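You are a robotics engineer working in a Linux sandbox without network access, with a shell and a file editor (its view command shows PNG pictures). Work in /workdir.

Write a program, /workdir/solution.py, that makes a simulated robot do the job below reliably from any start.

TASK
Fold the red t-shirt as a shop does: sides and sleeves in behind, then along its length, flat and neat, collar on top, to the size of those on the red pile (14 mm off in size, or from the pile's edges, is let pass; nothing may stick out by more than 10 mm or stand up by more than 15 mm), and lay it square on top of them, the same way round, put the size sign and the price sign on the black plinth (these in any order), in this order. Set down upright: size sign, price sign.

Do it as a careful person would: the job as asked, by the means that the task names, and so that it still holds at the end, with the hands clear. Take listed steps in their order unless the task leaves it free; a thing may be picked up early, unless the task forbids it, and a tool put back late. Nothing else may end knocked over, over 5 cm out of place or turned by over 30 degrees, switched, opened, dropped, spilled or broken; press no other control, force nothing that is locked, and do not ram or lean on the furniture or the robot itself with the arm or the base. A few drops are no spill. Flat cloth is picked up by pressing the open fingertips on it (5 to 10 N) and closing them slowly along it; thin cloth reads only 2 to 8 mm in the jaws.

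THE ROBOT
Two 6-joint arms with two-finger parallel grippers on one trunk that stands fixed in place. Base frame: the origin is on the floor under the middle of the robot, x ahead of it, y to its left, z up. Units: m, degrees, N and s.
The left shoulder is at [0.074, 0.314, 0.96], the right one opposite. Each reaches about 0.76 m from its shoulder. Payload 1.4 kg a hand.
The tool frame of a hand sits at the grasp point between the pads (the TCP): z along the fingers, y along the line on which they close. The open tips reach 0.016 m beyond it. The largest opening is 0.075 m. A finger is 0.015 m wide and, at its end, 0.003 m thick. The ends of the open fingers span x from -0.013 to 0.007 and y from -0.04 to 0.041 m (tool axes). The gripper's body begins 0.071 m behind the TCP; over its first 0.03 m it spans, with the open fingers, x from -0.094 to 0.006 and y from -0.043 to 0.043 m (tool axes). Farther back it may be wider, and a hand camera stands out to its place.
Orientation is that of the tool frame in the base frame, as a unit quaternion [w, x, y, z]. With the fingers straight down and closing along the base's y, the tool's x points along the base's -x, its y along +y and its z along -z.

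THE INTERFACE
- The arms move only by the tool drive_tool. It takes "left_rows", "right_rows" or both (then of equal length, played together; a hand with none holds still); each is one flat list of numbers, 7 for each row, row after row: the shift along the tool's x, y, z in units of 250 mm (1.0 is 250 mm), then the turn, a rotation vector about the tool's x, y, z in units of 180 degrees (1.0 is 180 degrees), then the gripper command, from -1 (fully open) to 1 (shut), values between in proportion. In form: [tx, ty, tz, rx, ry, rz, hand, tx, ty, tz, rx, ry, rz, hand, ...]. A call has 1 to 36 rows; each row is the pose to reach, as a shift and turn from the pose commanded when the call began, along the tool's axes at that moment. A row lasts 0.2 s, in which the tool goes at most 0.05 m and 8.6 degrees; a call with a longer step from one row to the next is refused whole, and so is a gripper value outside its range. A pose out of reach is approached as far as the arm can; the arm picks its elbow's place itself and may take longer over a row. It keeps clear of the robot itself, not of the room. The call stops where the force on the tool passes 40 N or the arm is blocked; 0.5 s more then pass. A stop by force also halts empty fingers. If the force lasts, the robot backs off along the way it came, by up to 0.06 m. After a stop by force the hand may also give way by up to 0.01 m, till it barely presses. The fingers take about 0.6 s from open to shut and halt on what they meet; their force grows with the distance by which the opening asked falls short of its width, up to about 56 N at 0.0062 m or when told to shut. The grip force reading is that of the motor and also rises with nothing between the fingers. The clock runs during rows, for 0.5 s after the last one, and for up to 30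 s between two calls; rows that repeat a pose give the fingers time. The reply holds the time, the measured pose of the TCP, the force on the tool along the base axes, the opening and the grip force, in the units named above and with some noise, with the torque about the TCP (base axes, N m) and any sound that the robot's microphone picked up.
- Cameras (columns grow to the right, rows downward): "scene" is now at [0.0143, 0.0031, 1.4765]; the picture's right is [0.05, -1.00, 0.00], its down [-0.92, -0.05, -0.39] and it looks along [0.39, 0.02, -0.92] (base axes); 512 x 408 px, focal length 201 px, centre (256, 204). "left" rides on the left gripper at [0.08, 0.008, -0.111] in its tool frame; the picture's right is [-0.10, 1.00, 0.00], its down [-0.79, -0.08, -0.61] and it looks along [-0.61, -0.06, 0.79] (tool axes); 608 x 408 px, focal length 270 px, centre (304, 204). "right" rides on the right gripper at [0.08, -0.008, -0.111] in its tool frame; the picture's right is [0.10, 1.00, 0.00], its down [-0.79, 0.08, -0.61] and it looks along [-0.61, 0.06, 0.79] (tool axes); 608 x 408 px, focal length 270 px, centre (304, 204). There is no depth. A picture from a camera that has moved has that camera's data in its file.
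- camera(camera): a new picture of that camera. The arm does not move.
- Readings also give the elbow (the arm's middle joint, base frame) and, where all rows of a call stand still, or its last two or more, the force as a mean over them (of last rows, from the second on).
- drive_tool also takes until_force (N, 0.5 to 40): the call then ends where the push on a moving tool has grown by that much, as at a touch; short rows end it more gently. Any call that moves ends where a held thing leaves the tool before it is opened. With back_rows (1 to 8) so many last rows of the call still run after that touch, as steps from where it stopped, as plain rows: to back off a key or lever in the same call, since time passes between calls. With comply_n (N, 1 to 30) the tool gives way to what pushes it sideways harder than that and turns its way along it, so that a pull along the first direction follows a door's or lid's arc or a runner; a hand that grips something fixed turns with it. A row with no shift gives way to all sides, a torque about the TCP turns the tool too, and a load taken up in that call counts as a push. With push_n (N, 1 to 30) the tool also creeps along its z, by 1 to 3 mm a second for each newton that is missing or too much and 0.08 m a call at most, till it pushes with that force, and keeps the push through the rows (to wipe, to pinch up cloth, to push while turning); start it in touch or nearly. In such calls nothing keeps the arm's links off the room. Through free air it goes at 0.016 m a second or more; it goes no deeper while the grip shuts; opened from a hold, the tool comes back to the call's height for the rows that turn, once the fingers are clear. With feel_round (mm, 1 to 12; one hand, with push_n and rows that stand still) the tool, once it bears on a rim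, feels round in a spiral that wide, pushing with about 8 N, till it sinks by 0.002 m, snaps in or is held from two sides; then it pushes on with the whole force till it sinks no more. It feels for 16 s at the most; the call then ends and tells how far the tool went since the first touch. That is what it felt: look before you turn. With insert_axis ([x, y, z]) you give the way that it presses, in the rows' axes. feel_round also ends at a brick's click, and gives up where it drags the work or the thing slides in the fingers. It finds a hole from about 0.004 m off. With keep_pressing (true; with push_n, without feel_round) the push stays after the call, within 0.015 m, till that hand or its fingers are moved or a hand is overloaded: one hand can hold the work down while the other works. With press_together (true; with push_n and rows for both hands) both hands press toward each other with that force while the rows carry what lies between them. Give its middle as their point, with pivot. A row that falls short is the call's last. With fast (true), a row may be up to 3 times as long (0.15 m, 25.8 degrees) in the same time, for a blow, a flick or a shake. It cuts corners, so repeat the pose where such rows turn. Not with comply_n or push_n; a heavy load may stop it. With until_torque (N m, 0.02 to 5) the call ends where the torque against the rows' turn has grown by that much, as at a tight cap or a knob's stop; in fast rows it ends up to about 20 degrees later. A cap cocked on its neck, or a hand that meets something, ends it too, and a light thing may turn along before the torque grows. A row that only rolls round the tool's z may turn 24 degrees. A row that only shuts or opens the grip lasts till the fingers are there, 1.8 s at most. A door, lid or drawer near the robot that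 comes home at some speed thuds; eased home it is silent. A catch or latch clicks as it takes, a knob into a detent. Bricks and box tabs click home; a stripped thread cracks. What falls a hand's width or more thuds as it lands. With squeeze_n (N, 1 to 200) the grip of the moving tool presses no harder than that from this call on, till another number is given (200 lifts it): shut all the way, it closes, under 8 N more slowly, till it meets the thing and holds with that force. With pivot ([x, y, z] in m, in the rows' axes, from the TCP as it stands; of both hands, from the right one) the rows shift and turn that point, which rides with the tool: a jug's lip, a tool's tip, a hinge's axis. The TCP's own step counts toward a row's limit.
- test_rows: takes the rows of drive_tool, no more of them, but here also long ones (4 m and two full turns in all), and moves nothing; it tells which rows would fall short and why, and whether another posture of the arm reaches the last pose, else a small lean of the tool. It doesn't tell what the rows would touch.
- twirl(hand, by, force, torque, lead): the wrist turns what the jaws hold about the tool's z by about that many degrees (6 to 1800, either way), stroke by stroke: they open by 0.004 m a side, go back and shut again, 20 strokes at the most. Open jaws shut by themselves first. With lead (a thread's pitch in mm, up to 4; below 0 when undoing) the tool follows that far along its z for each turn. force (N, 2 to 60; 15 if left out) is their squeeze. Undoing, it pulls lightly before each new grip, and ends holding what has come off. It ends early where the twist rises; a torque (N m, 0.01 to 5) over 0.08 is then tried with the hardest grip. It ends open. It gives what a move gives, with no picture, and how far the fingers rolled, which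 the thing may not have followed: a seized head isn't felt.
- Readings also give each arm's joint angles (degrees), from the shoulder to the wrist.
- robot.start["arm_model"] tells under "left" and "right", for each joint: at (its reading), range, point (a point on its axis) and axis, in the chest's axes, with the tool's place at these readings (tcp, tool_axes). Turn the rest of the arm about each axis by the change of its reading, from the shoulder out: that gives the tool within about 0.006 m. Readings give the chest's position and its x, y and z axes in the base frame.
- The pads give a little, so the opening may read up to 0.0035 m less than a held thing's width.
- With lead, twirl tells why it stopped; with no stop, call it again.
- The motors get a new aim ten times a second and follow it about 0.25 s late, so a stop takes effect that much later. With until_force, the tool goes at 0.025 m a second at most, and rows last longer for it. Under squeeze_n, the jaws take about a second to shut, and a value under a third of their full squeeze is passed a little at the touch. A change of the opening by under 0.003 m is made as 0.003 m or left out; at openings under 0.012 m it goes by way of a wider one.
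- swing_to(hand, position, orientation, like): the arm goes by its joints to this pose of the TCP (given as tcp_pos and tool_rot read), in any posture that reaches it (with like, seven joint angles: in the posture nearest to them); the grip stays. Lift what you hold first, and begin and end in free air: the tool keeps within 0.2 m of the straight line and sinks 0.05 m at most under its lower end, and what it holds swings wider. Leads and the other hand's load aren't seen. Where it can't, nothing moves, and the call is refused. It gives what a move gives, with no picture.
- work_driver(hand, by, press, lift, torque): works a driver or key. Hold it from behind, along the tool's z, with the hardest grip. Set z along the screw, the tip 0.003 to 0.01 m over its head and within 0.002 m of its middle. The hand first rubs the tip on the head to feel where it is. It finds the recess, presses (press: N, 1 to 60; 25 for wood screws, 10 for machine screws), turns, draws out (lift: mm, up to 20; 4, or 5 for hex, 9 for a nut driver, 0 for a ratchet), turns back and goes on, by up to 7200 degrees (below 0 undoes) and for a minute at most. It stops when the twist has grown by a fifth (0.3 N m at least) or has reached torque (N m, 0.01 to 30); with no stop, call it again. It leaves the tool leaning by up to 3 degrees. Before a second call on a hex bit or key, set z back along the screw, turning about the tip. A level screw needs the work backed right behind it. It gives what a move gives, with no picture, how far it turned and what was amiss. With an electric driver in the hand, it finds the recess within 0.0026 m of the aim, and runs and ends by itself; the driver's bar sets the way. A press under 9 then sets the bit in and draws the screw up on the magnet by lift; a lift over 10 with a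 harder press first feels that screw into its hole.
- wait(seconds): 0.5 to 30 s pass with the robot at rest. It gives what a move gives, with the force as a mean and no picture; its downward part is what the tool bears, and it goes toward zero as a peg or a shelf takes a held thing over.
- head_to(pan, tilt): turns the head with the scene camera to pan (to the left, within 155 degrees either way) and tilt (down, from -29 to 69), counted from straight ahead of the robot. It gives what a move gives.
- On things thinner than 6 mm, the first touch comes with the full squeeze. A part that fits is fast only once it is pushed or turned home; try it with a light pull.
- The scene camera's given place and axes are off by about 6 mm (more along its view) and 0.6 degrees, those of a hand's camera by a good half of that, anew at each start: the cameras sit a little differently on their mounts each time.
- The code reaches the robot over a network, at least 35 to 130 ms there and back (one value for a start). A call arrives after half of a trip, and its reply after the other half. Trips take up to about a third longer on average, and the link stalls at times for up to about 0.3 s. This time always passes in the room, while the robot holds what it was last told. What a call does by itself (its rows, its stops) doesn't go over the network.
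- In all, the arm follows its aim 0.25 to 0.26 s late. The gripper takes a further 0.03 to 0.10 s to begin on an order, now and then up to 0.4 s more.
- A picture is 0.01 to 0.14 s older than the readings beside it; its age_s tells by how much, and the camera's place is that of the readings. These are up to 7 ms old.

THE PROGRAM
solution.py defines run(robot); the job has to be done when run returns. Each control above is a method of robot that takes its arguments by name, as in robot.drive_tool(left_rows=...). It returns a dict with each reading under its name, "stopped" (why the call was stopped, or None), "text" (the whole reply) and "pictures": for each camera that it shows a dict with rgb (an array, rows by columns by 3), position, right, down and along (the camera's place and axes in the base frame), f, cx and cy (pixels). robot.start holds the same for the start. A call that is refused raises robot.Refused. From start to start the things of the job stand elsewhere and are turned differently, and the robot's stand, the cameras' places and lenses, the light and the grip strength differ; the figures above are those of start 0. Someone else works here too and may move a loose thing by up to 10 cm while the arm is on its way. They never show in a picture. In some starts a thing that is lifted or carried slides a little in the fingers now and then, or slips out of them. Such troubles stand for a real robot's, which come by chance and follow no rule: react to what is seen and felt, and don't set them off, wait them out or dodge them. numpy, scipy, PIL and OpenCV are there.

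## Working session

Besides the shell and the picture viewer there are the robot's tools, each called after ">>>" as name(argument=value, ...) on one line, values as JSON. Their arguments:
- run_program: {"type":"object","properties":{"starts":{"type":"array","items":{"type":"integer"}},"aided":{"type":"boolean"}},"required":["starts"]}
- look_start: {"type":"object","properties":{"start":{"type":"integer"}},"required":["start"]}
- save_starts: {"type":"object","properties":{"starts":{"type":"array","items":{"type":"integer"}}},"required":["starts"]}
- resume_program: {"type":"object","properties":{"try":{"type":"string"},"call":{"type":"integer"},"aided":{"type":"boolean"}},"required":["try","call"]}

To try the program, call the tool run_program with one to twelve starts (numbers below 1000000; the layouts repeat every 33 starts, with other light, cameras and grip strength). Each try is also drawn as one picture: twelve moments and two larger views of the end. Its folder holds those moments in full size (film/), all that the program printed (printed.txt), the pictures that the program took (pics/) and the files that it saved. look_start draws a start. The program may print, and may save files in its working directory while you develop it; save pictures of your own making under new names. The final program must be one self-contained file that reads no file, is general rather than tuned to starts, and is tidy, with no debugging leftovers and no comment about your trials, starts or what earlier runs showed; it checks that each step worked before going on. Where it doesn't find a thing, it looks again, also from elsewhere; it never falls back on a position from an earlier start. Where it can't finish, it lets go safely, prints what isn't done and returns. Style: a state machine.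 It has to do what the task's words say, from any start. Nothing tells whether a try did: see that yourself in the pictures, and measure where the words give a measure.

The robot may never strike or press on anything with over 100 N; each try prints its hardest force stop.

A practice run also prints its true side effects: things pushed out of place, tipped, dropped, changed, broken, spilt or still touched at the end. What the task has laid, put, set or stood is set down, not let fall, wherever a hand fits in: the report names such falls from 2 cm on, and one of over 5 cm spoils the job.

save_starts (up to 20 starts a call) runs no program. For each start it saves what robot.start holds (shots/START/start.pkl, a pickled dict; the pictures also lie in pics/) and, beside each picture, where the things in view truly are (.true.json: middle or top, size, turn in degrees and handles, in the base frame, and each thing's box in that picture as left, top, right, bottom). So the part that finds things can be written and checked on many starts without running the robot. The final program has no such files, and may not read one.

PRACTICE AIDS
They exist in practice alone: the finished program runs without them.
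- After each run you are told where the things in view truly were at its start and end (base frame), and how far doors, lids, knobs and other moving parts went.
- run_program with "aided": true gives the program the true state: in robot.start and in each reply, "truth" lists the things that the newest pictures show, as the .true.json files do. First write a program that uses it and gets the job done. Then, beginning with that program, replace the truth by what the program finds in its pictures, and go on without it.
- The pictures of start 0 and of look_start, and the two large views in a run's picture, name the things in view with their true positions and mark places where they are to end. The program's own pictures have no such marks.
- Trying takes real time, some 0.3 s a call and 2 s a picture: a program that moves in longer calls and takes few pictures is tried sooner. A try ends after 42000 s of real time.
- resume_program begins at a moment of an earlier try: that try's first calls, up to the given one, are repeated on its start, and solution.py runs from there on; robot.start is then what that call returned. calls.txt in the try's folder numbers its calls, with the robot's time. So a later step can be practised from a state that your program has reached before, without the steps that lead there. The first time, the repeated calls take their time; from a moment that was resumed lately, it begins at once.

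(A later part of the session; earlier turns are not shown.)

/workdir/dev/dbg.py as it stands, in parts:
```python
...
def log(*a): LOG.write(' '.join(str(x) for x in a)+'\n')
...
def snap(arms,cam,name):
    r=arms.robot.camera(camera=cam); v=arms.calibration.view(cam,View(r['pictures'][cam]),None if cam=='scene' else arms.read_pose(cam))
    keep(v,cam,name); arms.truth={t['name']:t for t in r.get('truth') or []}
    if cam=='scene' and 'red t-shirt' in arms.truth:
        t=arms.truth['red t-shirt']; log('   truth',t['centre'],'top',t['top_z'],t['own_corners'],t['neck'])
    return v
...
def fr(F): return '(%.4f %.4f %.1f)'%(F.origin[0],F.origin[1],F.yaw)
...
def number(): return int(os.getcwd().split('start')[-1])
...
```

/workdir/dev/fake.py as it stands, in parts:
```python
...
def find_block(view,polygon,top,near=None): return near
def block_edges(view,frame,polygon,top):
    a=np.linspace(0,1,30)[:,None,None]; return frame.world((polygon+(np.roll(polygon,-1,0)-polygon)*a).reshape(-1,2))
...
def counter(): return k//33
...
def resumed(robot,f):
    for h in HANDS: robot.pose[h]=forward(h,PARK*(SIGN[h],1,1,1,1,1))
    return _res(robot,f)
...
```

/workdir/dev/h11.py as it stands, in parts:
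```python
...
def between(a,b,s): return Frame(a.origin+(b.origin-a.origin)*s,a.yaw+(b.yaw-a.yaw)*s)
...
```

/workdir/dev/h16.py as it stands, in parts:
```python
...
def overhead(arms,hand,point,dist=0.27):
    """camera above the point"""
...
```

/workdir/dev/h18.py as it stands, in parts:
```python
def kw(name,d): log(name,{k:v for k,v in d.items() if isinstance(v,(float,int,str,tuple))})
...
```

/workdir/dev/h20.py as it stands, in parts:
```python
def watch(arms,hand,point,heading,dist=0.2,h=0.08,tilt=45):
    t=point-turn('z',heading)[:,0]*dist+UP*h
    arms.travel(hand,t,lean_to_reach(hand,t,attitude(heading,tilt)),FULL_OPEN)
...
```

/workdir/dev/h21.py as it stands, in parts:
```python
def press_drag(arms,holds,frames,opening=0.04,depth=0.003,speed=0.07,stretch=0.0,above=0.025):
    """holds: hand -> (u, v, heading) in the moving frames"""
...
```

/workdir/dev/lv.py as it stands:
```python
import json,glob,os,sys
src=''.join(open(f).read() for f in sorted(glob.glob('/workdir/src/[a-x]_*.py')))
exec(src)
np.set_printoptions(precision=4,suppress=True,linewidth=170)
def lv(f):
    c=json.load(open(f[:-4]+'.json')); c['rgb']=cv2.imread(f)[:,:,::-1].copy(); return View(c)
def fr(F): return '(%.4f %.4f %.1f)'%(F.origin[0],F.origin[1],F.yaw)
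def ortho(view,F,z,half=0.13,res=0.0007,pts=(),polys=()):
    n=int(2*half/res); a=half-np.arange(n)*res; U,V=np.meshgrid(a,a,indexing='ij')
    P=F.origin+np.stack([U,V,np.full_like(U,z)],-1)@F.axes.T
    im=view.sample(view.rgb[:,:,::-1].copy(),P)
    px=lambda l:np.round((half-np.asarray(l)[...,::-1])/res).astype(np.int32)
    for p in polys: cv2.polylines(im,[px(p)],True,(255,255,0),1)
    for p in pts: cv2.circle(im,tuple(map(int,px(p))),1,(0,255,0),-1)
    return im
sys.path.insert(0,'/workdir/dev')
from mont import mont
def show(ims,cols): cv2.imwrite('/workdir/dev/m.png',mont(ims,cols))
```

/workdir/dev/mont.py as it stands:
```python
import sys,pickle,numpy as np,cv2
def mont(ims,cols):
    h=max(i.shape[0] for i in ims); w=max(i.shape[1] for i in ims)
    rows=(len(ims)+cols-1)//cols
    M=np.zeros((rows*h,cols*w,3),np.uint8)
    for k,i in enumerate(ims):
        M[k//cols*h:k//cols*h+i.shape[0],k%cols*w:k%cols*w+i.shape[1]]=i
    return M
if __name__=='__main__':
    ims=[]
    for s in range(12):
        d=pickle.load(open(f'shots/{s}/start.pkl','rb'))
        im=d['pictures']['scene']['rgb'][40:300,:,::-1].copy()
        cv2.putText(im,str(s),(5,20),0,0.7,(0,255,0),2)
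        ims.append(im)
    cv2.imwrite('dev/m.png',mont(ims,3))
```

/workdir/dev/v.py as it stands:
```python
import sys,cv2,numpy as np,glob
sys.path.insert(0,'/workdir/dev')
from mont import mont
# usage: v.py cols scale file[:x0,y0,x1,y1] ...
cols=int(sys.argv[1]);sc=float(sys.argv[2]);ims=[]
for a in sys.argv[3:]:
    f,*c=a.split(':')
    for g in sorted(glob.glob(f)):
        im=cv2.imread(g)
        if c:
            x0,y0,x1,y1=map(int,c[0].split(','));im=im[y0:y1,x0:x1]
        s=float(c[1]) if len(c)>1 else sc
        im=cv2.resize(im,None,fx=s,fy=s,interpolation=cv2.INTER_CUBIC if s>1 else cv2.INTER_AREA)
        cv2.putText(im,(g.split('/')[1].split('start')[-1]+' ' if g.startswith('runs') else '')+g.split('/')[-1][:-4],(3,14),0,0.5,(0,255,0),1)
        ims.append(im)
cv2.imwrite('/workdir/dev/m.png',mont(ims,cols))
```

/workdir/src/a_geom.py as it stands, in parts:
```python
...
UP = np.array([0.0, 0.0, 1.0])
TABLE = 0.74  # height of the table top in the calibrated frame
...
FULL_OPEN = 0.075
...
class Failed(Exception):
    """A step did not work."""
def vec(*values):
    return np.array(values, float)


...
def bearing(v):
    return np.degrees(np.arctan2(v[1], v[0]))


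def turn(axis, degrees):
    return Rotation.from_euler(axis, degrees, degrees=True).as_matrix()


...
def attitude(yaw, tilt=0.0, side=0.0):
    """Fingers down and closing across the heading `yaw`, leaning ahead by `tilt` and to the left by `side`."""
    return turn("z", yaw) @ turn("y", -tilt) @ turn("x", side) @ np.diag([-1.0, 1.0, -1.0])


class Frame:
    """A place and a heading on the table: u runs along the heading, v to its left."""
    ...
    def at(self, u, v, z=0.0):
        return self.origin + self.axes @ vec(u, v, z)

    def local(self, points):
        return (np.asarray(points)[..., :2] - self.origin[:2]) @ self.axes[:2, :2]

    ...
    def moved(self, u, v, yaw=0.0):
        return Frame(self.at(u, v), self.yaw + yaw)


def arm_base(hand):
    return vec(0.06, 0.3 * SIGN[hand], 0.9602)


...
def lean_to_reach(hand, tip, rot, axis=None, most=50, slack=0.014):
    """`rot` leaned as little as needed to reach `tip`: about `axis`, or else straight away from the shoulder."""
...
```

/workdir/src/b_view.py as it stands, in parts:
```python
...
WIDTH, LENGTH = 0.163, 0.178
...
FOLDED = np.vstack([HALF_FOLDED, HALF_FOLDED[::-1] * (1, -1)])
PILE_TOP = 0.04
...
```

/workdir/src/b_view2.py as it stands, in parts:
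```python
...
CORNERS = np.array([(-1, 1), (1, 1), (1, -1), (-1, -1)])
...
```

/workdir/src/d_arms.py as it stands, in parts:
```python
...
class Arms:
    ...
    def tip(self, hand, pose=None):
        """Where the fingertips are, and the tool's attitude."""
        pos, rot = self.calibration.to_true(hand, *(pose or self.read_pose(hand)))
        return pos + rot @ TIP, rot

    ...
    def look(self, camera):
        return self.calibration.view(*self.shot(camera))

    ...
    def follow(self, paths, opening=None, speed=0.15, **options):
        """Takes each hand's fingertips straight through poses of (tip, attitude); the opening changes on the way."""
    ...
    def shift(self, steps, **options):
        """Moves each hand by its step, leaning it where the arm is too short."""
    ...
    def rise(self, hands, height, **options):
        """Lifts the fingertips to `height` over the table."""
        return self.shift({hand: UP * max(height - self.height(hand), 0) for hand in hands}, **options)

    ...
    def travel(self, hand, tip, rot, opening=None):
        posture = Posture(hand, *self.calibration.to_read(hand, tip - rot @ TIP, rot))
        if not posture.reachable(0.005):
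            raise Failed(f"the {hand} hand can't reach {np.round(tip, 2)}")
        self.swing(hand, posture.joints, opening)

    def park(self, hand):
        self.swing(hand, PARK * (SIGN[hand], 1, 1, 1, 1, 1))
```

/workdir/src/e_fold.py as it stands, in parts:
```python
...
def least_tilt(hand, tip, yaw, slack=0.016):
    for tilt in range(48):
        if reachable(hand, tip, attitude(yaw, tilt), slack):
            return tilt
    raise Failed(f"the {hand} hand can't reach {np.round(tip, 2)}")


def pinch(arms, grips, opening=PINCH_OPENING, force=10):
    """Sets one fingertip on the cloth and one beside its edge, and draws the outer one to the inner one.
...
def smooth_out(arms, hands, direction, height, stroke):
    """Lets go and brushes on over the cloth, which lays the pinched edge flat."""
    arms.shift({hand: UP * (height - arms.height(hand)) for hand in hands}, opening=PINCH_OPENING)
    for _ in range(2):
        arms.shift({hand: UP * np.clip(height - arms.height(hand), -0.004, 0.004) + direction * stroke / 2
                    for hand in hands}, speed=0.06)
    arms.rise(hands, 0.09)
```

View /workdir/dev/m.png

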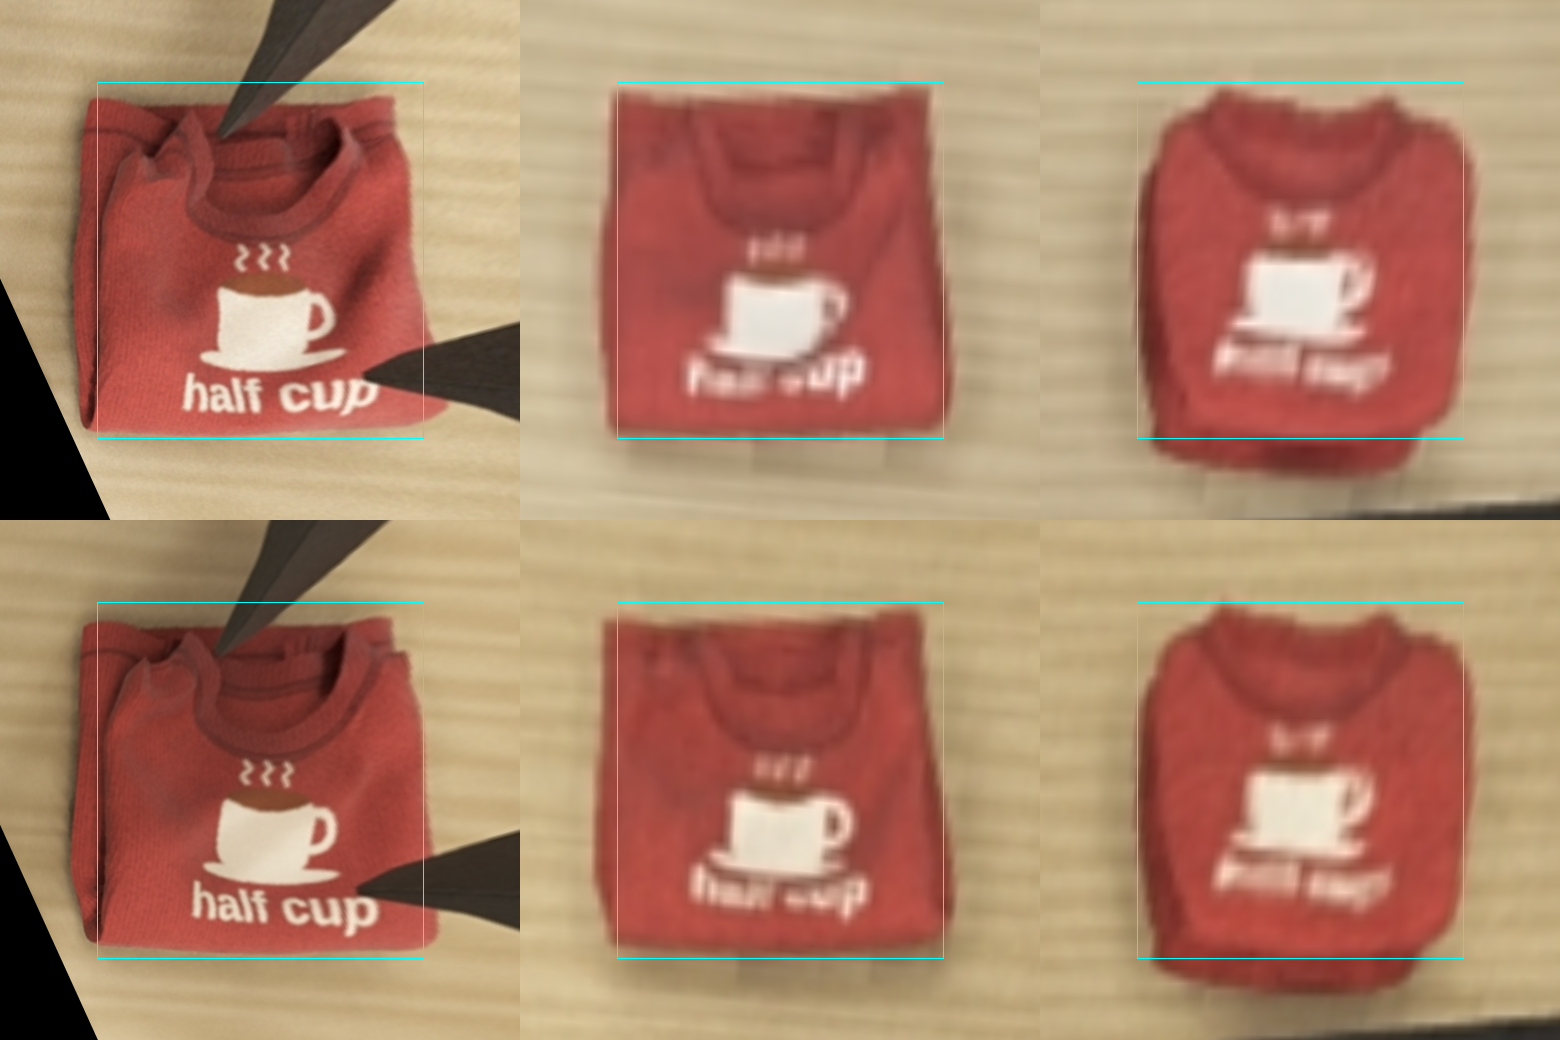

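```bash
cd /workdir && grep -E "^  #" runs/042_start856/log.txt | tail -6 | cut -c1-80; grep -E "^  #" runs/043_start988/log.txt | tail -6 | cut -c1-80; tail -8 runs/042_start856/calls.txt | cut -c1-100; tail -8 runs/043_start988/calls.txt | cut -c1-100
cat > dev/h22.py <<'EOF'
HALF_PACKAGE=np.array([(-87,80),(-40,84),(30,81),(82,74)])/1000
PACKAGE=np.vstack([HALF_PACKAGE,HALF_PACKAGE[::-1]*(1,-1)])
def find_package(arms,near,name='look'):
    v=snap(arms,'scene',name); f=find_block(v,PACKAGE,0.024,near); l=f.local(block_edges(v,f,PACKAGE,0.024))
    log('package',fr(f),'want',fr(near),'size',(np.ptp(l,axis=0)*1000).round()); return f
def slide2(arms,pk,pile,lift=0.075,opening=0.03,ug=0.0,zrel=0.018,over=0.012,sweep=0.024,speed=0.06,force=10,inset=0.0,look=True):
    kw('SLIDE',locals()); h='right'
    v=arms.look('scene'); l=pk.local(block_edges(v,pk,PACKAGE,0.024))
    side=np.median(l[(l[:,1]<-0.05)&(np.abs(l[:,0]-ug)<0.02),1]); log('side',side)
    e=pk.at(ug,side+inset); tilt=least_tilt(h,e+0.05*UP,pk.yaw,0.02); rot=attitude(pk.yaw,tilt)
    if not pinch(arms,{h:(e,rot[:,1],rot)},opening,force): raise Failed('pinch')
    g=pk.local(arms.tip(h)[0]); log('g',g)
    def pose(F,v,z):
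        t=F.at(g[0],v,z); return t,lean_to_reach(h,t,attitude(F.yaw,tilt),slack=0.018)
    def see(n):
        if look: snap(arms,h,n); snap(arms,'left',n)
    b=pile.moved(0,WIDTH+0.02)
    arms.follow({h:[pose(between(pk,b,s),g[1],0.012+(lift-0.012)*s) for s in np.linspace(0,1,7)[1:]]},speed=speed); see('lifted')
    arms.follow({h:[pose(pile,0.02,lift)]},speed=speed); see('half')
    arms.follow({h:[pose(pile,g[1]+0.02,PILE_TOP+zrel+0.008),pose(pile,g[1]-over,PILE_TOP+zrel)]},speed=speed); see('laid')
    arms.shift({h:-pile.axes[:,1]*0.013},opening=0.03,speed=0.02)
    smooth_out(arms,(h,),-pile.axes[:,1],PILE_TOP+sweep,0.04); arms.park(h)
def judge(arms,pile,name='final'):
    overhead(arms,'right',pile.at(0,0,0.055),0.3); snap(arms,'right',name+'top')
    a=bearing(pile.origin-arm_base('right')); t=pile.at(0,0,0.13)-turn('z',a)[:,0]*0.15
    arms.travel('right',t,lean_to_reach('right',t,attitude(a,45)),FULL_OPEN); snap(arms,'right',name+'side'); arms.park('right'); snap(arms,'scene',name)
EOF
cat > dev/e22.py <<'EOF'
def run(robot):
    n=number(); k=counter()
    try:
        arms=resumed(robot,'032_start%d'%n)
        pk=find_package(arms,Frame((0.506,-0.003),0)); pile=find_block(arms.look('scene'),FOLDED,PILE_TOP,Frame((0.53,-0.3),0)); log('pile',fr(pile))
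        goals=[pile.moved(0,0.24)]
        if k==0: goals=[Frame((0.6,-0.03),-22)]+goals
        for goal in goals:
            press_drag(arms,{'right':(0,0,0)},[pk,goal],FULL_OPEN,depth=0.001,above=0.035); arms.park('right'); pk=find_package(arms,goal,'dragged')
        watch(arms,'left',vec(0.53,-0.15,TABLE),-55,0.17,0.07,45)
        slide2(arms,pk,pile,lift=[0.075,0.1][k%2]); arms.rise(['left'],0.12); arms.park('left')
        judge(arms,pile)
    except Exception as e:
        import traceback; log(traceback.format_exc())
EOF
cat > dev/bb.sh <<'EOF'
#!/bin/sh
cd /workdir; dev/b.sh dev/h11.py dev/h12.py dev/h15.py dev/h16.py dev/h18.py dev/h19.py dev/h20.py dev/h21.py dev/h22.py "$@"
EOF
chmod +x dev/bb.sh; dev/bb.sh dev/e22.py; python3 dev/fake.py 856 90 | cut -c1-110 | grep -E "UNR|Fail|NOT|Err"; python3 dev/fake.py 856 3; echo 0 > dev/counter
```

```text
  #39 t=268.2 r n=3 tip=[588.5 -56.9  87.9] d=[ 3. -2. -1.] z=[ 0.35  0.4  -0.85
  #40 t=273.2 l n=22 tip=[194.5 590.6 233.9] d=[1. 0. 0.] z=[ 0.04  0.11 -0.99] 
  #41 t=278.5 r n=23 tip=[ 195.  -579.6  233.2] d=[1. 0. 1.] z=[ 0.05 -0.05 -1. 
  #42 t=283.5 l n=22 tip=[481.8  49.5 105.2] d=[ 1. -0.  0.] z=[ 0.09 -0.15 -0.9
  #44 t=285.6 l n=7 tip=[488.2 122.8 110.4] d=[1. 0. 0.] z=[ 0.12 -0.63 -0.77] F
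  #46 t=291.5 l n=26 tip=[194.6 589.8 234. ] d=[ 1. -0.  1.] z=[ 0.04  0.1  -0.9
  #40 t=306.9 r n=3 tip=[588.4 -55.   88.1] d=[ 1. -1. -1.] z=[ 0.35  0.4  -0.85
  #41 t=312.0 l n=22 tip=[195.4 591.1 232.5] d=[ 2.  1. -1.] z=[ 0.04  0.11 -0.9
  #42 t=317.3 r n=23 tip=[ 194.7 -577.3  233.7] d=[0. 1. 0.] z=[ 0.05 -0.04 -1. 
  #43 t=322.5 l n=22 tip=[480.4  50.7 105.7] d=[-0.  1.  1.] z=[ 0.09 -0.15 -0.9
  #45 t=324.7 l n=7 tip=[485.9 123.3 111.7] d=[-1.  0.  2.] z=[ 0.13 -0.63 -0.77
  #47 t=330.8 l n=26 tip=[194.2 589.8 233. ] d=[ 1.  0. -0.] z=[ 0.04  0.11 -0.9
136 273.2 s drive_tool
137 278.5 s drive_tool
138 283.5 s drive_tool
139 283.5 s camera
140 285.6 s drive_tool
141 285.7 s camera
142 291.5 s drive_tool
143 291.6 s camera
153 312.0 s drive_tool
154 317.3 s drive_tool
155 322.5 s drive_tool
156 322.6 s camera
157 324.7 s drive_tool
158 324.8 s camera
159 330.8 s drive_tool
160 330.9 s camera
built
  #41 t=61.9 r n=14 tip=[ 193.6 -579.9  232.6] d=[-0. -0. -0.] z=[ 0.05 -0.05 -1.  ] F=[0, 0, 0] w=75.0 gf=0 wall=1   
  pic v13_final_s
```

>>> resume_program(try="042_start856", call=137, aided=true)

```text
start 856: the program ran to its end; ended at 363 s after 49 calls; force stops 0; side effects: none; picture: runs/044_start856/film.png
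truly, at the start (base frame, m): red t-shirt middle [0.51, 0.028, 0.742], its own corners (two of the hem, then the upper outer ends) [[0.32, -0.097, 0.742], [0.335, 0.172, 0.745], [0.609, 0.232, 0.743], [0.586, -0.186, 0.743]], the middle of its top edge [0.67, 0.019, 0.742], 100% lying open; size sign middle [0.4, 0.465, 0.761], turned -28.0 degrees; black plinth top [0.365, -0.34, 0.755], turned -90.0 degrees; price sign middle [0.527, 0.283, 0.761], turned 75.0 degrees; folded red t-shirt middle [0.522, -0.304, 0.77], turned -96.0 degrees; folded red t-shirt middle [0.518, -0.306, 0.75], turned -99.0 degrees
truly, at the end (base frame, m): red t-shirt middle [0.516, -0.249, 0.779], its own corners (two of the hem, then the upper outer ends) [[0.549, -0.13, 0.749], [0.599, -0.174, 0.753], [0.55, -0.266, 0.796], [0.537, -0.226, 0.779]], the middle of its top edge [0.58, -0.311, 0.782], 38% lying open; size sign middle [0.4, 0.465, 0.761], turned -28.0 degrees; black plinth top [0.365, -0.34, 0.755], turned -90.0 degrees; price sign middle [0.527, 0.283, 0.761], turned 75.0 degrees
```

>>> resume_program(try="043_start988", call=154, aided=true)

```text
start 988: the program ran to its end; ended at 387 s after 41 calls; force stops 0; side effects: none; picture: runs/045_start988/film.png
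truly, at the start (base frame, m): red t-shirt middle [0.51, 0.028, 0.742], its own corners (two of the hem, then the upper outer ends) [[0.32, -0.097, 0.742], [0.335, 0.172, 0.745], [0.609, 0.232, 0.743], [0.586, -0.186, 0.743]], the middle of its top edge [0.67, 0.019, 0.742], 100% lying open; size sign middle [0.4, 0.465, 0.761], turned -28.0 degrees; black plinth top [0.365, -0.34, 0.755], turned -90.0 degrees; price sign middle [0.527, 0.283, 0.761], turned 75.0 degrees; folded red t-shirt middle [0.522, -0.304, 0.77], turned -96.0 degrees; folded red t-shirt middle [0.518, -0.306, 0.75], turned -99.0 degrees
truly, at the end (base frame, m): red t-shirt middle [0.518, -0.299, 0.79], its own corners (two of the hem, then the upper outer ends) [[0.614, -0.274, 0.789], [0.591, -0.348, 0.791], [0.523, -0.26, 0.792], [0.525, -0.328, 0.785]], the middle of its top edge [0.588, -0.337, 0.79], 30% lying open; size sign middle [0.4, 0.465, 0.761], turned -28.0 degrees; black plinth top [0.365, -0.34, 0.755], turned -90.0 degrees; price sign middle [0.579, 0.279, 0.761], turned 79.0 degrees
```

```bash
cd /workdir && grep -hE "NOTOK|^pile|^package|Fail|^side|^g|truth" runs/044_start856/log.txt runs/045_start988/log.txt | cut -c1-200;  python3 dev/v.py 4 2 'runs/04[45]_start*/v*dragged_s.png:170,110,370,260' 'runs/04[45]_start*/v*final_s.png:220,110,420,260' 'runs/04[45]_start*/v*_[lr].png:100,0,500,260:1' 
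```

```text
   truth [0.488, 0.0, 0.752] top 0.775 [[0.575, 0.032, 0.749], [0.578, -0.032, 0.753], [0.471, 0.038, 0.755], [0.489, -0.024, 0.745]] [0.563, -0.002, 0.753]
package (0.5092 -0.0011 1.8) want (0.5060 -0.0030 0.0) size [171. 173.]
   truth [0.488, 0.0, 0.752] top 0.775 [[0.575, 0.032, 0.749], [0.578, -0.032, 0.753], [0.471, 0.038, 0.755], [0.489, -0.024, 0.745]] [0.563, -0.002, 0.753]
pile (0.5262 -0.3033 -6.7)
   truth [0.548, -0.023, 0.751] top 0.774 [[0.615, 0.04, 0.749], [0.645, -0.019, 0.753], [0.519, 0.006, 0.755], [0.558, -0.044, 0.745]] [0.618, 0.004, 0.753]
package (0.5676 -0.0182 24.5) want (0.6000 -0.0300 -22.0) size [172. 173.]
   truth [0.536, -0.059, 0.751] top 0.774 [[0.622, -0.024, 0.749], [0.628, -0.09, 0.753], [0.521, -0.02, 0.753], [0.537, -0.081, 0.745]] [0.611, -0.06, 0.753]
package (0.5563 -0.0588 3.2) want (0.5544 -0.0650 -6.7) size [172. 174.]
   truth [0.536, -0.059, 0.751] top 0.774 [[0.622, -0.024, 0.749], [0.628, -0.09, 0.753], [0.521, -0.02, 0.753], [0.537, -0.081, 0.745]] [0.611, -0.06, 0.753]
side -0.0841425220802585
g [ 0.0019 -0.06  ]
   truth [0.516, -0.249, 0.779] top 0.812 [[0.549, -0.13, 0.749], [0.599, -0.174, 0.753], [0.55, -0.266, 0.796], [0.537, -0.226, 0.779]] [0.58, -0.311, 0.782]
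   truth [0.489, 0.001, 0.751] top 0.773 [[0.576, 0.038, 0.75], [0.577, -0.028, 0.753], [0.475, 0.045, 0.753], [0.502, -0.03, 0.745]] [0.565, -0.006, 0.746]
package (0.5110 0.0010 2.8) want (0.5060 -0.0030 0.0) size [168. 178.]
   truth [0.489, 0.001, 0.751] top 0.773 [[0.576, 0.038, 0.75], [0.577, -0.028, 0.753], [0.475, 0.045, 0.753], [0.502, -0.03, 0.745]] [0.565, -0.006, 0.746]
pile (0.5291 -0.3036 -5.9)
   truth [0.523, -0.054, 0.751] top 0.773 [[0.608, -0.011, 0.75], [0.613, -0.078, 0.753], [0.507, -0.01, 0.753], [0.538, -0.084, 0.745]] [0.6, -0.057, 0.746]
package (0.5451 -0.0520 6.6) want (0.5539 -0.0649 -5.9) size [171. 177.]
   truth [0.523, -0.054, 0.751] top 0.773 [[0.608, -0.011, 0.75], [0.613, -0.078, 0.753], [0.507, -0.01, 0.753], [0.538, -0.084, 0.745]] [0.6, -0.057, 0.746]
side -0.08320828937095481
g [ 0.0012 -0.0605]
   truth [0.518, -0.299, 0.79] top 0.816 [[0.614, -0.274, 0.789], [0.591, -0.348, 0.791], [0.523, -0.26, 0.792], [0.525, -0.328, 0.785]] [0.588, -0.337, 0.79]
```

View /workdir/dev/m.png

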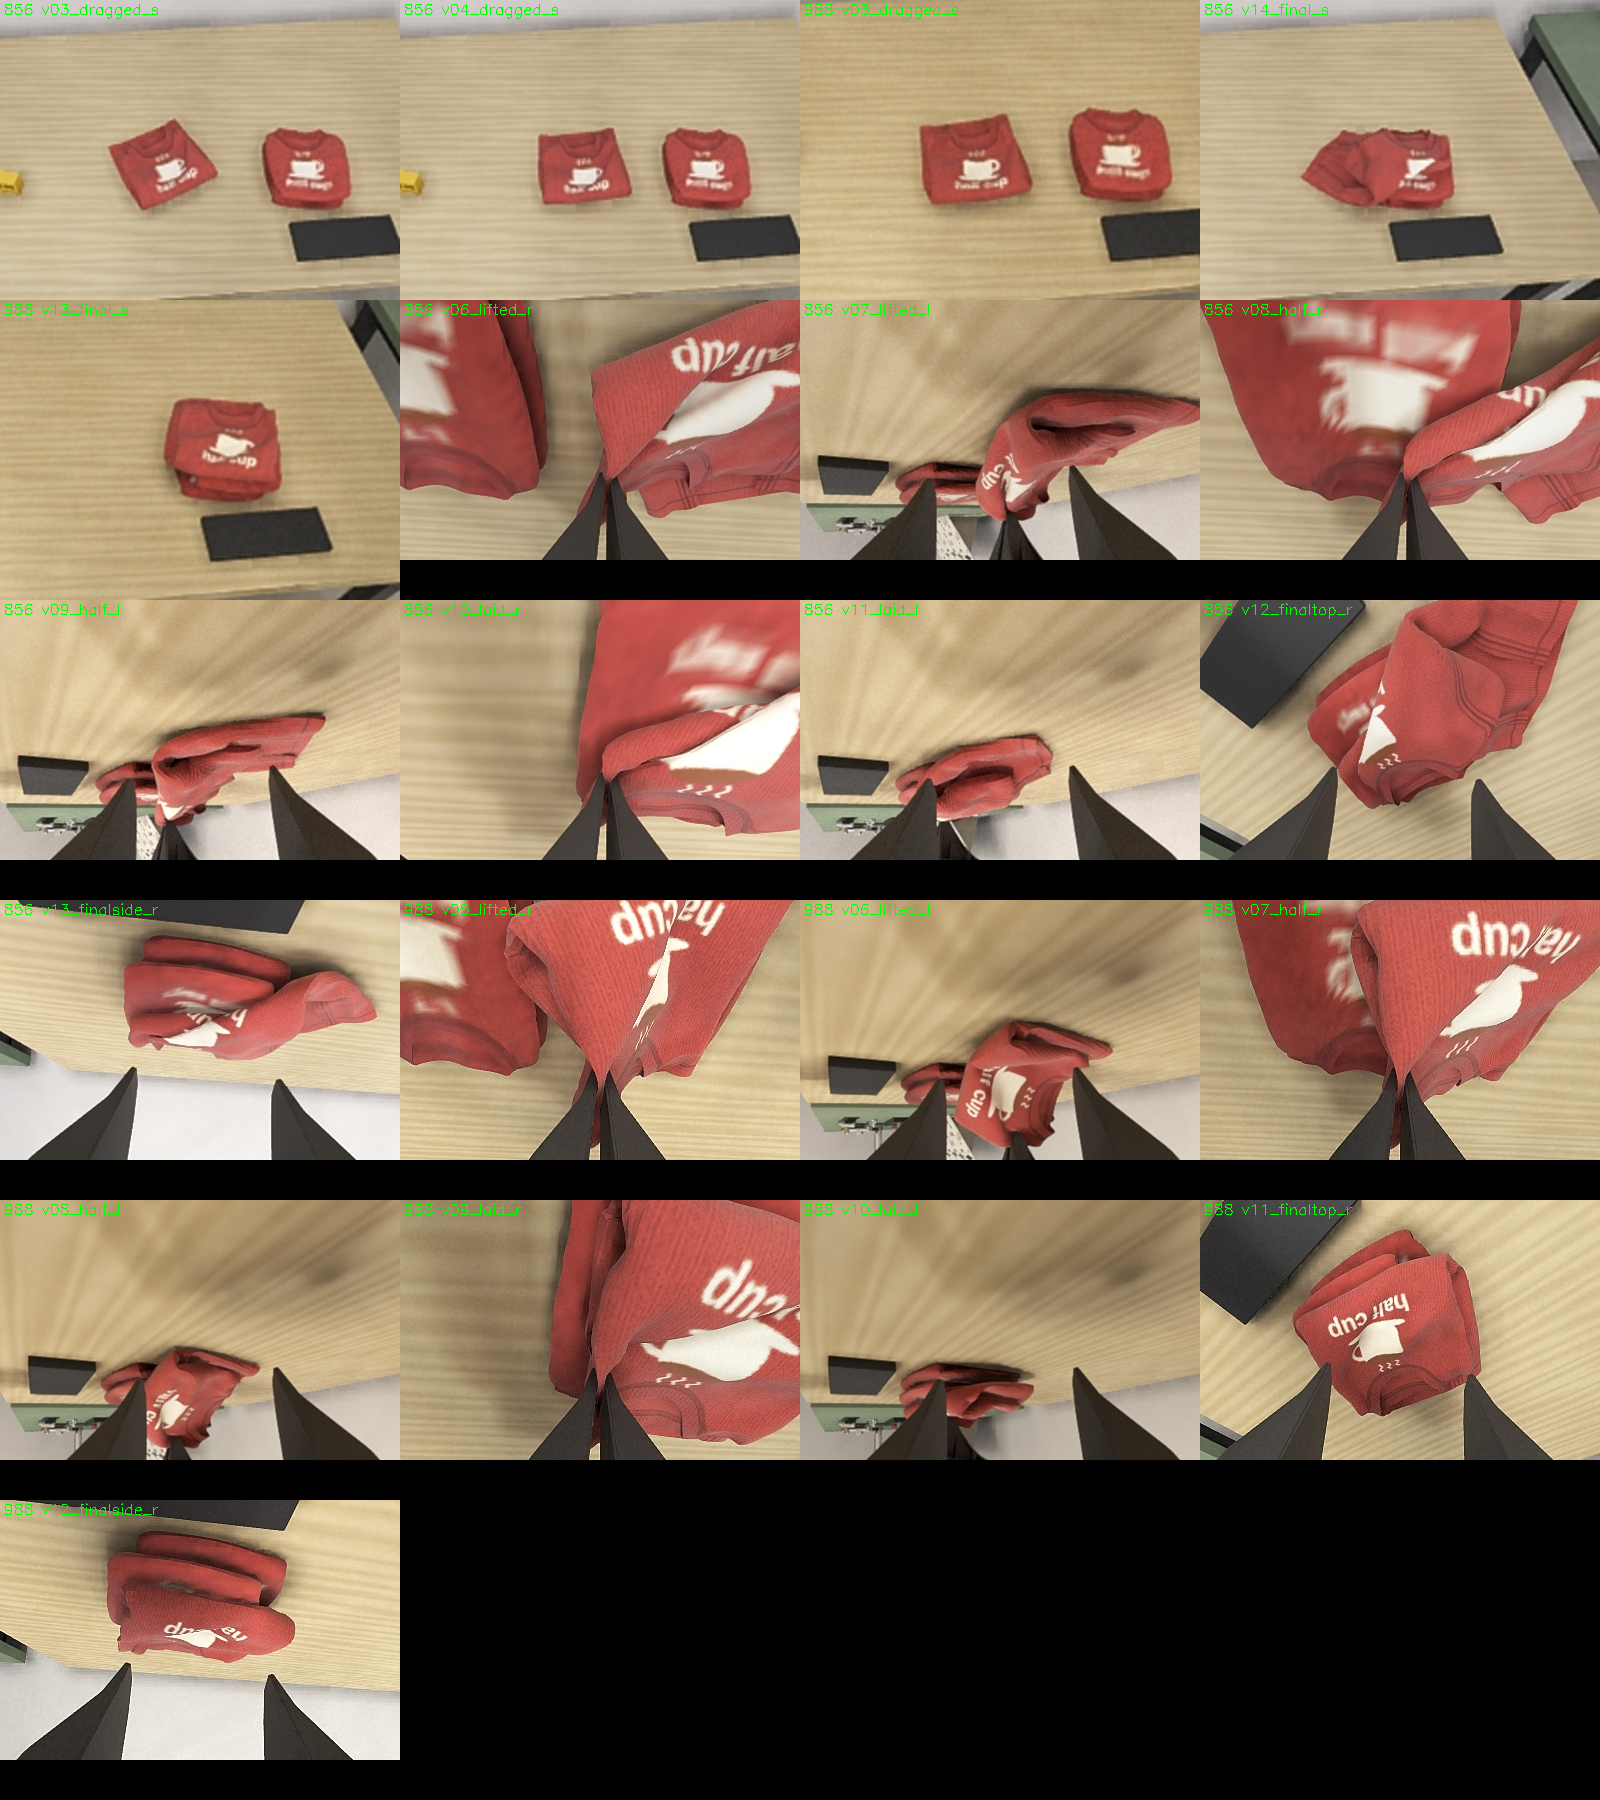

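```bash
cd /workdir && for r in 044_start856 045_start988; do grep -A9 "^DRAG" runs/$r/log.txt | grep "#" | cut -c1-130; grep -A22 "^SLIDE" runs/$r/log.txt | grep "#" | cut -c1-130; done; cat > /tmp/a.py <<'EOF'
exec(open('/workdir/dev/lv.py').read())
ims=[]; R=CORNERS*(0.089,0.0815); d='runs/045_start988/'; F=Frame((0.5291,-0.3036),-5.9)
ims.append(ortho(lv(glob.glob(d+'*finaltop_r.png')[0]),F,0.055,0.13,0.0005,polys=[R]))
ims.append(ortho(lv(glob.glob(d+'*final_s.png')[0]),F,0.055,0.13,0.0005,polys=[R]))
ims.append(cv2.resize(cv2.imread(glob.glob(d+'*finalside_r.png')[0])[0:200,180:420],None,fx=2.6,fy=2.6,interpolation=cv2.INTER_CUBIC))
show(ims,3)
EOF
python3 /tmp/a.py
```

```text
  #4 t=285.6 r n=24 tip=[509.2  -0.9  83.2] d=[ 0.  0. -1.] z=[ 0.24  0.16 -0.96] F=[-10.8, -5.4, -0.3] w=74.8 gf=0.0 wall=284   
  #5 t=286.3 r n=1 tip=[509.1  -0.6  83.5] d=[-0.  1. -0.] z=[ 0.24  0.16 -0.96] F=[-4.6, -3.1, 0.0] w=74.8 gf=0.1 wall=284   
  #6 t=287.5 r n=3 tip=[508.5  -0.5  39.8] d=[-1.  1.  1.] z=[ 0.21  0.14 -0.97] F=[0.0, -0.2, 2.1] w=74.8 gf=0.0 wall=285   
  #7 t=289.0 r n=5 tip=[508.7  -1.3   8.9] d=[-0. -0.  5.] z=[ 0.21  0.14 -0.97] F=[3.2, 2.0, 9.3] w=74.8 gf=0.1 wall=292   
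  #8 t=291.6 r n=10 tip=[597.6 -25.5  17.5] d=[-2.  4.  6.] z=[ 0.4   0.22 -0.89] F=[4.2, 2.4, 5.5] w=74.8 gf=0.0 wall=330   
  #9 t=292.8 r n=3 tip=[600.3 -28.8  72.6] d=[ 0.  1. -1.] z=[ 0.41  0.21 -0.89] F=[-0.5, 0.4, -1.6] w=74.8 gf=0.0 wall=338   
  #10 t=298.2 r n=24 tip=[ 194.5 -580.1  233. ] d=[ 1. -0.  0.] z=[ 0.05 -0.06 -1.  ] F=[3.1, -5.6, 1.9] w=74.8 gf=0.0 wall=341   
  #12 t=304.0 r n=24 tip=[567.7 -18.1  79.9] d=[ 0.  0. -0.] z=[ 0.4   0.22 -0.89] F=[-11.6, -6.1, -0.8] w=74.8 gf=0.1 wall=345   
  #13 t=304.7 r n=1 tip=[567.6 -17.7  80.2] d=[ 0.  1. -0.] z=[ 0.4   0.22 -0.89] F=[-5.0, -2.9, 0.4] w=74.8 gf=0.0 wall=345   
  #14 t=305.9 r n=3 tip=[568.1 -17.5  35.6] d=[0. 1. 0.] z=[ 0.37  0.2  -0.91] F=[-9.0, -4.6, -0.7] w=74.8 gf=0.0 wall=346   
  #15 t=307.5 r n=5 tip=[568.1 -16.9   5.5] d=[0. 1. 5.] z=[ 0.37  0.21 -0.9 ] F=[-6.4, -2.6, 7.1] w=74.8 gf=0.0 wall=353   
  #16 t=309.2 r n=6 tip=[564.3 -58.1  11. ] d=[9. 7. 6.] z=[ 0.29  0.14 -0.95] F=[5.6, 4.6, 3.9] w=74.8 gf=0.0 wall=365   
  #17 t=310.4 r n=3 tip=[554.3 -64.3  71.1] d=[-0.  1. -2.] z=[ 0.27  0.13 -0.95] F=[6.2, 2.6, -1.6] w=74.8 gf=0.1 wall=371   
  #18 t=315.6 r n=22 tip=[ 195.8 -579.6  232.5] d=[ 2.  0. -0.] z=[ 0.04 -0.05 -1.  ] F=[3.2, -6.5, 3.0] w=74.8 gf=0.1 wall=373   
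  #22 t=326.1 r n=20 tip=[ 561.5 -131.2   50.8] d=[1. 1. 1.] z=[ 0.26  0.02 -0.97] F=[5.9, 2.1, -0.1] w=30.2 gf=0.1 wall=380   
  #23 t=327.2 r n=3 tip=[ 561.6 -131.1    9.8] d=[1. 1. 2.] z=[ 0.26  0.02 -0.97] F=[-3.6, -1.6, 2.4] w=30.2 gf=0.0 wall=383   
  #24 t=328.2 r n=2 tip=[ 561.8 -130.9    4.3] d=[1. 1. 5.] z=[ 0.26  0.02 -0.97] F=[-5.2, -2.6, 7.2] w=30.2 gf=0.1 wall=390   
  #25 t=329.0 r n=1 tip=[ 561.3 -130.5    3.7] d=[1. 1. 7.] z=[ 0.26  0.02 -0.97] F=[2.9, -0.2, 10.3] w=29.9 gf=0.2 wall=396   
  #26 t=330.7 r n=6 tip=[ 561.6 -118.6    3.3] d=[ 2. -2.  7.] z=[ 0.26  0.01 -0.97] F=[-5.4, -4.4, 9.5] w=3.2 gf=50.8 wall=412   
  #27 t=333.9 r n=13 tip=[ 542.1 -180.8   73.6] d=[-0.  1. -1.] z=[ 0.25 -0.02 -0.97] F=[7.3, 2.3, -0.2] w=3.2 gf=50.9 wall=443   
  #30 t=336.4 r n=9 tip=[ 529.7 -282.6   73.2] d=[-1.  1. -2.] z=[ 0.26 -0.03 -0.97] F=[4.2, 0.1, -0.5] w=3.2 gf=50.3 wall=466   
  #33 t=338.9 r n=9 tip=[ 519.6 -374.    58.6] d=[0. 1. 1.] z=[ 0.25 -0.03 -0.97] F=[1.3, 0.8, 1.3] w=3.2 gf=50.8 wall=489   
  #36 t=340.4 r n=4 tip=[ 518.4 -387.1   58.4] d=[0. 1. 0.] z=[ 0.26 -0.03 -0.97] F=[0.8, 0.9, 1.0] w=30.2 gf=0.1 wall=502   
  #37 t=341.1 r n=1 tip=[ 517.8 -388.    62. ] d=[-0. -0. -2.] z=[ 0.25 -0.03 -0.97] F=[0.0, -0.8, -1.3] w=30.2 gf=0.0 wall=505   
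  #38 t=342.1 r n=2 tip=[ 517.  -408.2   65.9] d=[ 1. -0.  0.] z=[ 0.26 -0.04 -0.97] F=[-7.3, 2.3, -0.9] w=30.2 gf=0.1 wall=509   
  #39 t=343.1 r n=2 tip=[ 513.2 -428.3   64.2] d=[-0. -1.  0.] z=[ 0.26 -0.04 -0.97] F=[-3.3, 0.4, -0.3] w=30.2 gf=0.0 wall=509   
  #4 t=324.7 r n=24 tip=[512.   -1.2  82.9] d=[ 1. -2. -1.] z=[ 0.25  0.17 -0.95] F=[-7.2, -5.0, -1.2] w=75.0 gf=0.0 wall=297   
  #5 t=325.6 r n=1 tip=[511.5  -0.5  82.9] d=[ 0. -2. -1.] z=[ 0.25  0.17 -0.95] F=[1.2, 0.1, 0.0] w=75.0 gf=0.1 wall=297   
  #6 t=326.8 r n=3 tip=[511.   -0.2  38.9] d=[-0. -1. -0.] z=[ 0.22  0.15 -0.96] F=[-8.0, -4.9, 0.3] w=75.0 gf=0.1 wall=298   
  #7 t=328.5 r n=5 tip=[510.4   0.8   8.9] d=[-1. -0.  5.] z=[ 0.22  0.15 -0.96] F=[-4.5, -3.9, 8.2] w=75.0 gf=0.1 wall=307   
  #8 t=330.7 r n=8 tip=[553.9 -57.4   9.6] d=[-0.  7.  5.] z=[ 0.25  0.15 -0.96] F=[-10.6, -2.7, 7.2] w=74.8 gf=0.1 wall=330   
  #9 t=332.0 r n=3 tip=[552.7 -64.2  73.6] d=[-1.  1. -1.] z=[ 0.27  0.13 -0.95] F=[10.5, 5.6, -0.4] w=75.0 gf=0.1 wall=339   
  #10 t=337.1 r n=22 tip=[ 195.7 -579.4  234. ] d=[ 1. -1.  1.] z=[ 0.05 -0.05 -1.  ] F=[2.3, -5.5, 3.2] w=75.0 gf=0.1 wall=342   
  #14 t=348.1 r n=21 tip=[ 553.5 -124.1   50.5] d=[ 0. -0.  1.] z=[ 0.24  0.03 -0.97] F=[-11.8, -4.0, 0.8] w=30.0 gf=0.1 wall=350 
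  #15 t=349.3 r n=3 tip=[ 553.6 -122.5   10.1] d=[0. 1. 2.] z=[ 0.24  0.03 -0.97] F=[-1.6, 0.3, 1.7] w=30.0 gf=0.0 wall=354   
  #16 t=350.4 r n=2 tip=[ 553.1 -121.9    4.2] d=[-0.  2.  5.] z=[ 0.24  0.03 -0.97] F=[8.6, 2.9, 4.3] w=30.0 gf=0.1 wall=364   
  #17 t=351.3 r n=1 tip=[ 552.9 -122.6    3.1] d=[-1.  1.  6.] z=[ 0.24  0.03 -0.97] F=[1.8, -0.1, 8.2] w=30.0 gf=0.0 wall=371   
  #18 t=353.1 r n=6 tip=[ 553.3 -111.9    3.1] d=[ 1. -3.  7.] z=[ 0.25  0.02 -0.97] F=[-2.7, -3.4, 9.4] w=3.9 gf=47.5 wall=388   
  #19 t=356.3 r n=13 tip=[ 542.4 -181.5   98.9] d=[-0.  0. -1.] z=[ 0.24 -0.02 -0.97] F=[-0.8, 0.4, -2.5] w=3.9 gf=47.5 wall=416  
  #22 t=359.0 r n=9 tip=[ 531.3 -284.2   99.3] d=[-1. -0. -1.] z=[ 0.24 -0.03 -0.97] F=[-1.0, 0.1, -1.2] w=3.9 gf=47.4 wall=442   
  #25 t=361.7 r n=9 tip=[ 522.9 -373.3   59. ] d=[0. 2. 1.] z=[ 0.24 -0.02 -0.97] F=[-0.8, 0.3, 0.9] w=3.9 gf=47.5 wall=470   
  #28 t=363.5 r n=4 tip=[ 521.4 -387.8   57.9] d=[-0.  1. -0.] z=[ 0.24 -0.02 -0.97] F=[-4.7, 0.5, -0.3] w=29.7 gf=0.2 wall=485   
  #29 t=364.3 r n=1 tip=[ 521.4 -387.9   62.3] d=[-0.  1. -2.] z=[ 0.24 -0.02 -0.97] F=[-0.4, 0.2, -1.4] w=29.7 gf=0.0 wall=491   
  #30 t=365.3 r n=2 tip=[ 519.3 -408.4   66.4] d=[-0.  0.  1.] z=[ 0.24 -0.03 -0.97] F=[-4.7, 1.8, -0.1] w=29.7 gf=0.0 wall=499   
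  #31 t=366.5 r n=2 tip=[ 516.4 -429.    64.2] d=[-1. -0.  1.] z=[ 0.24 -0.03 -0.97] F=[-5.3, 0.7, -0.5] w=29.7 gf=0.1 wall=506   
```

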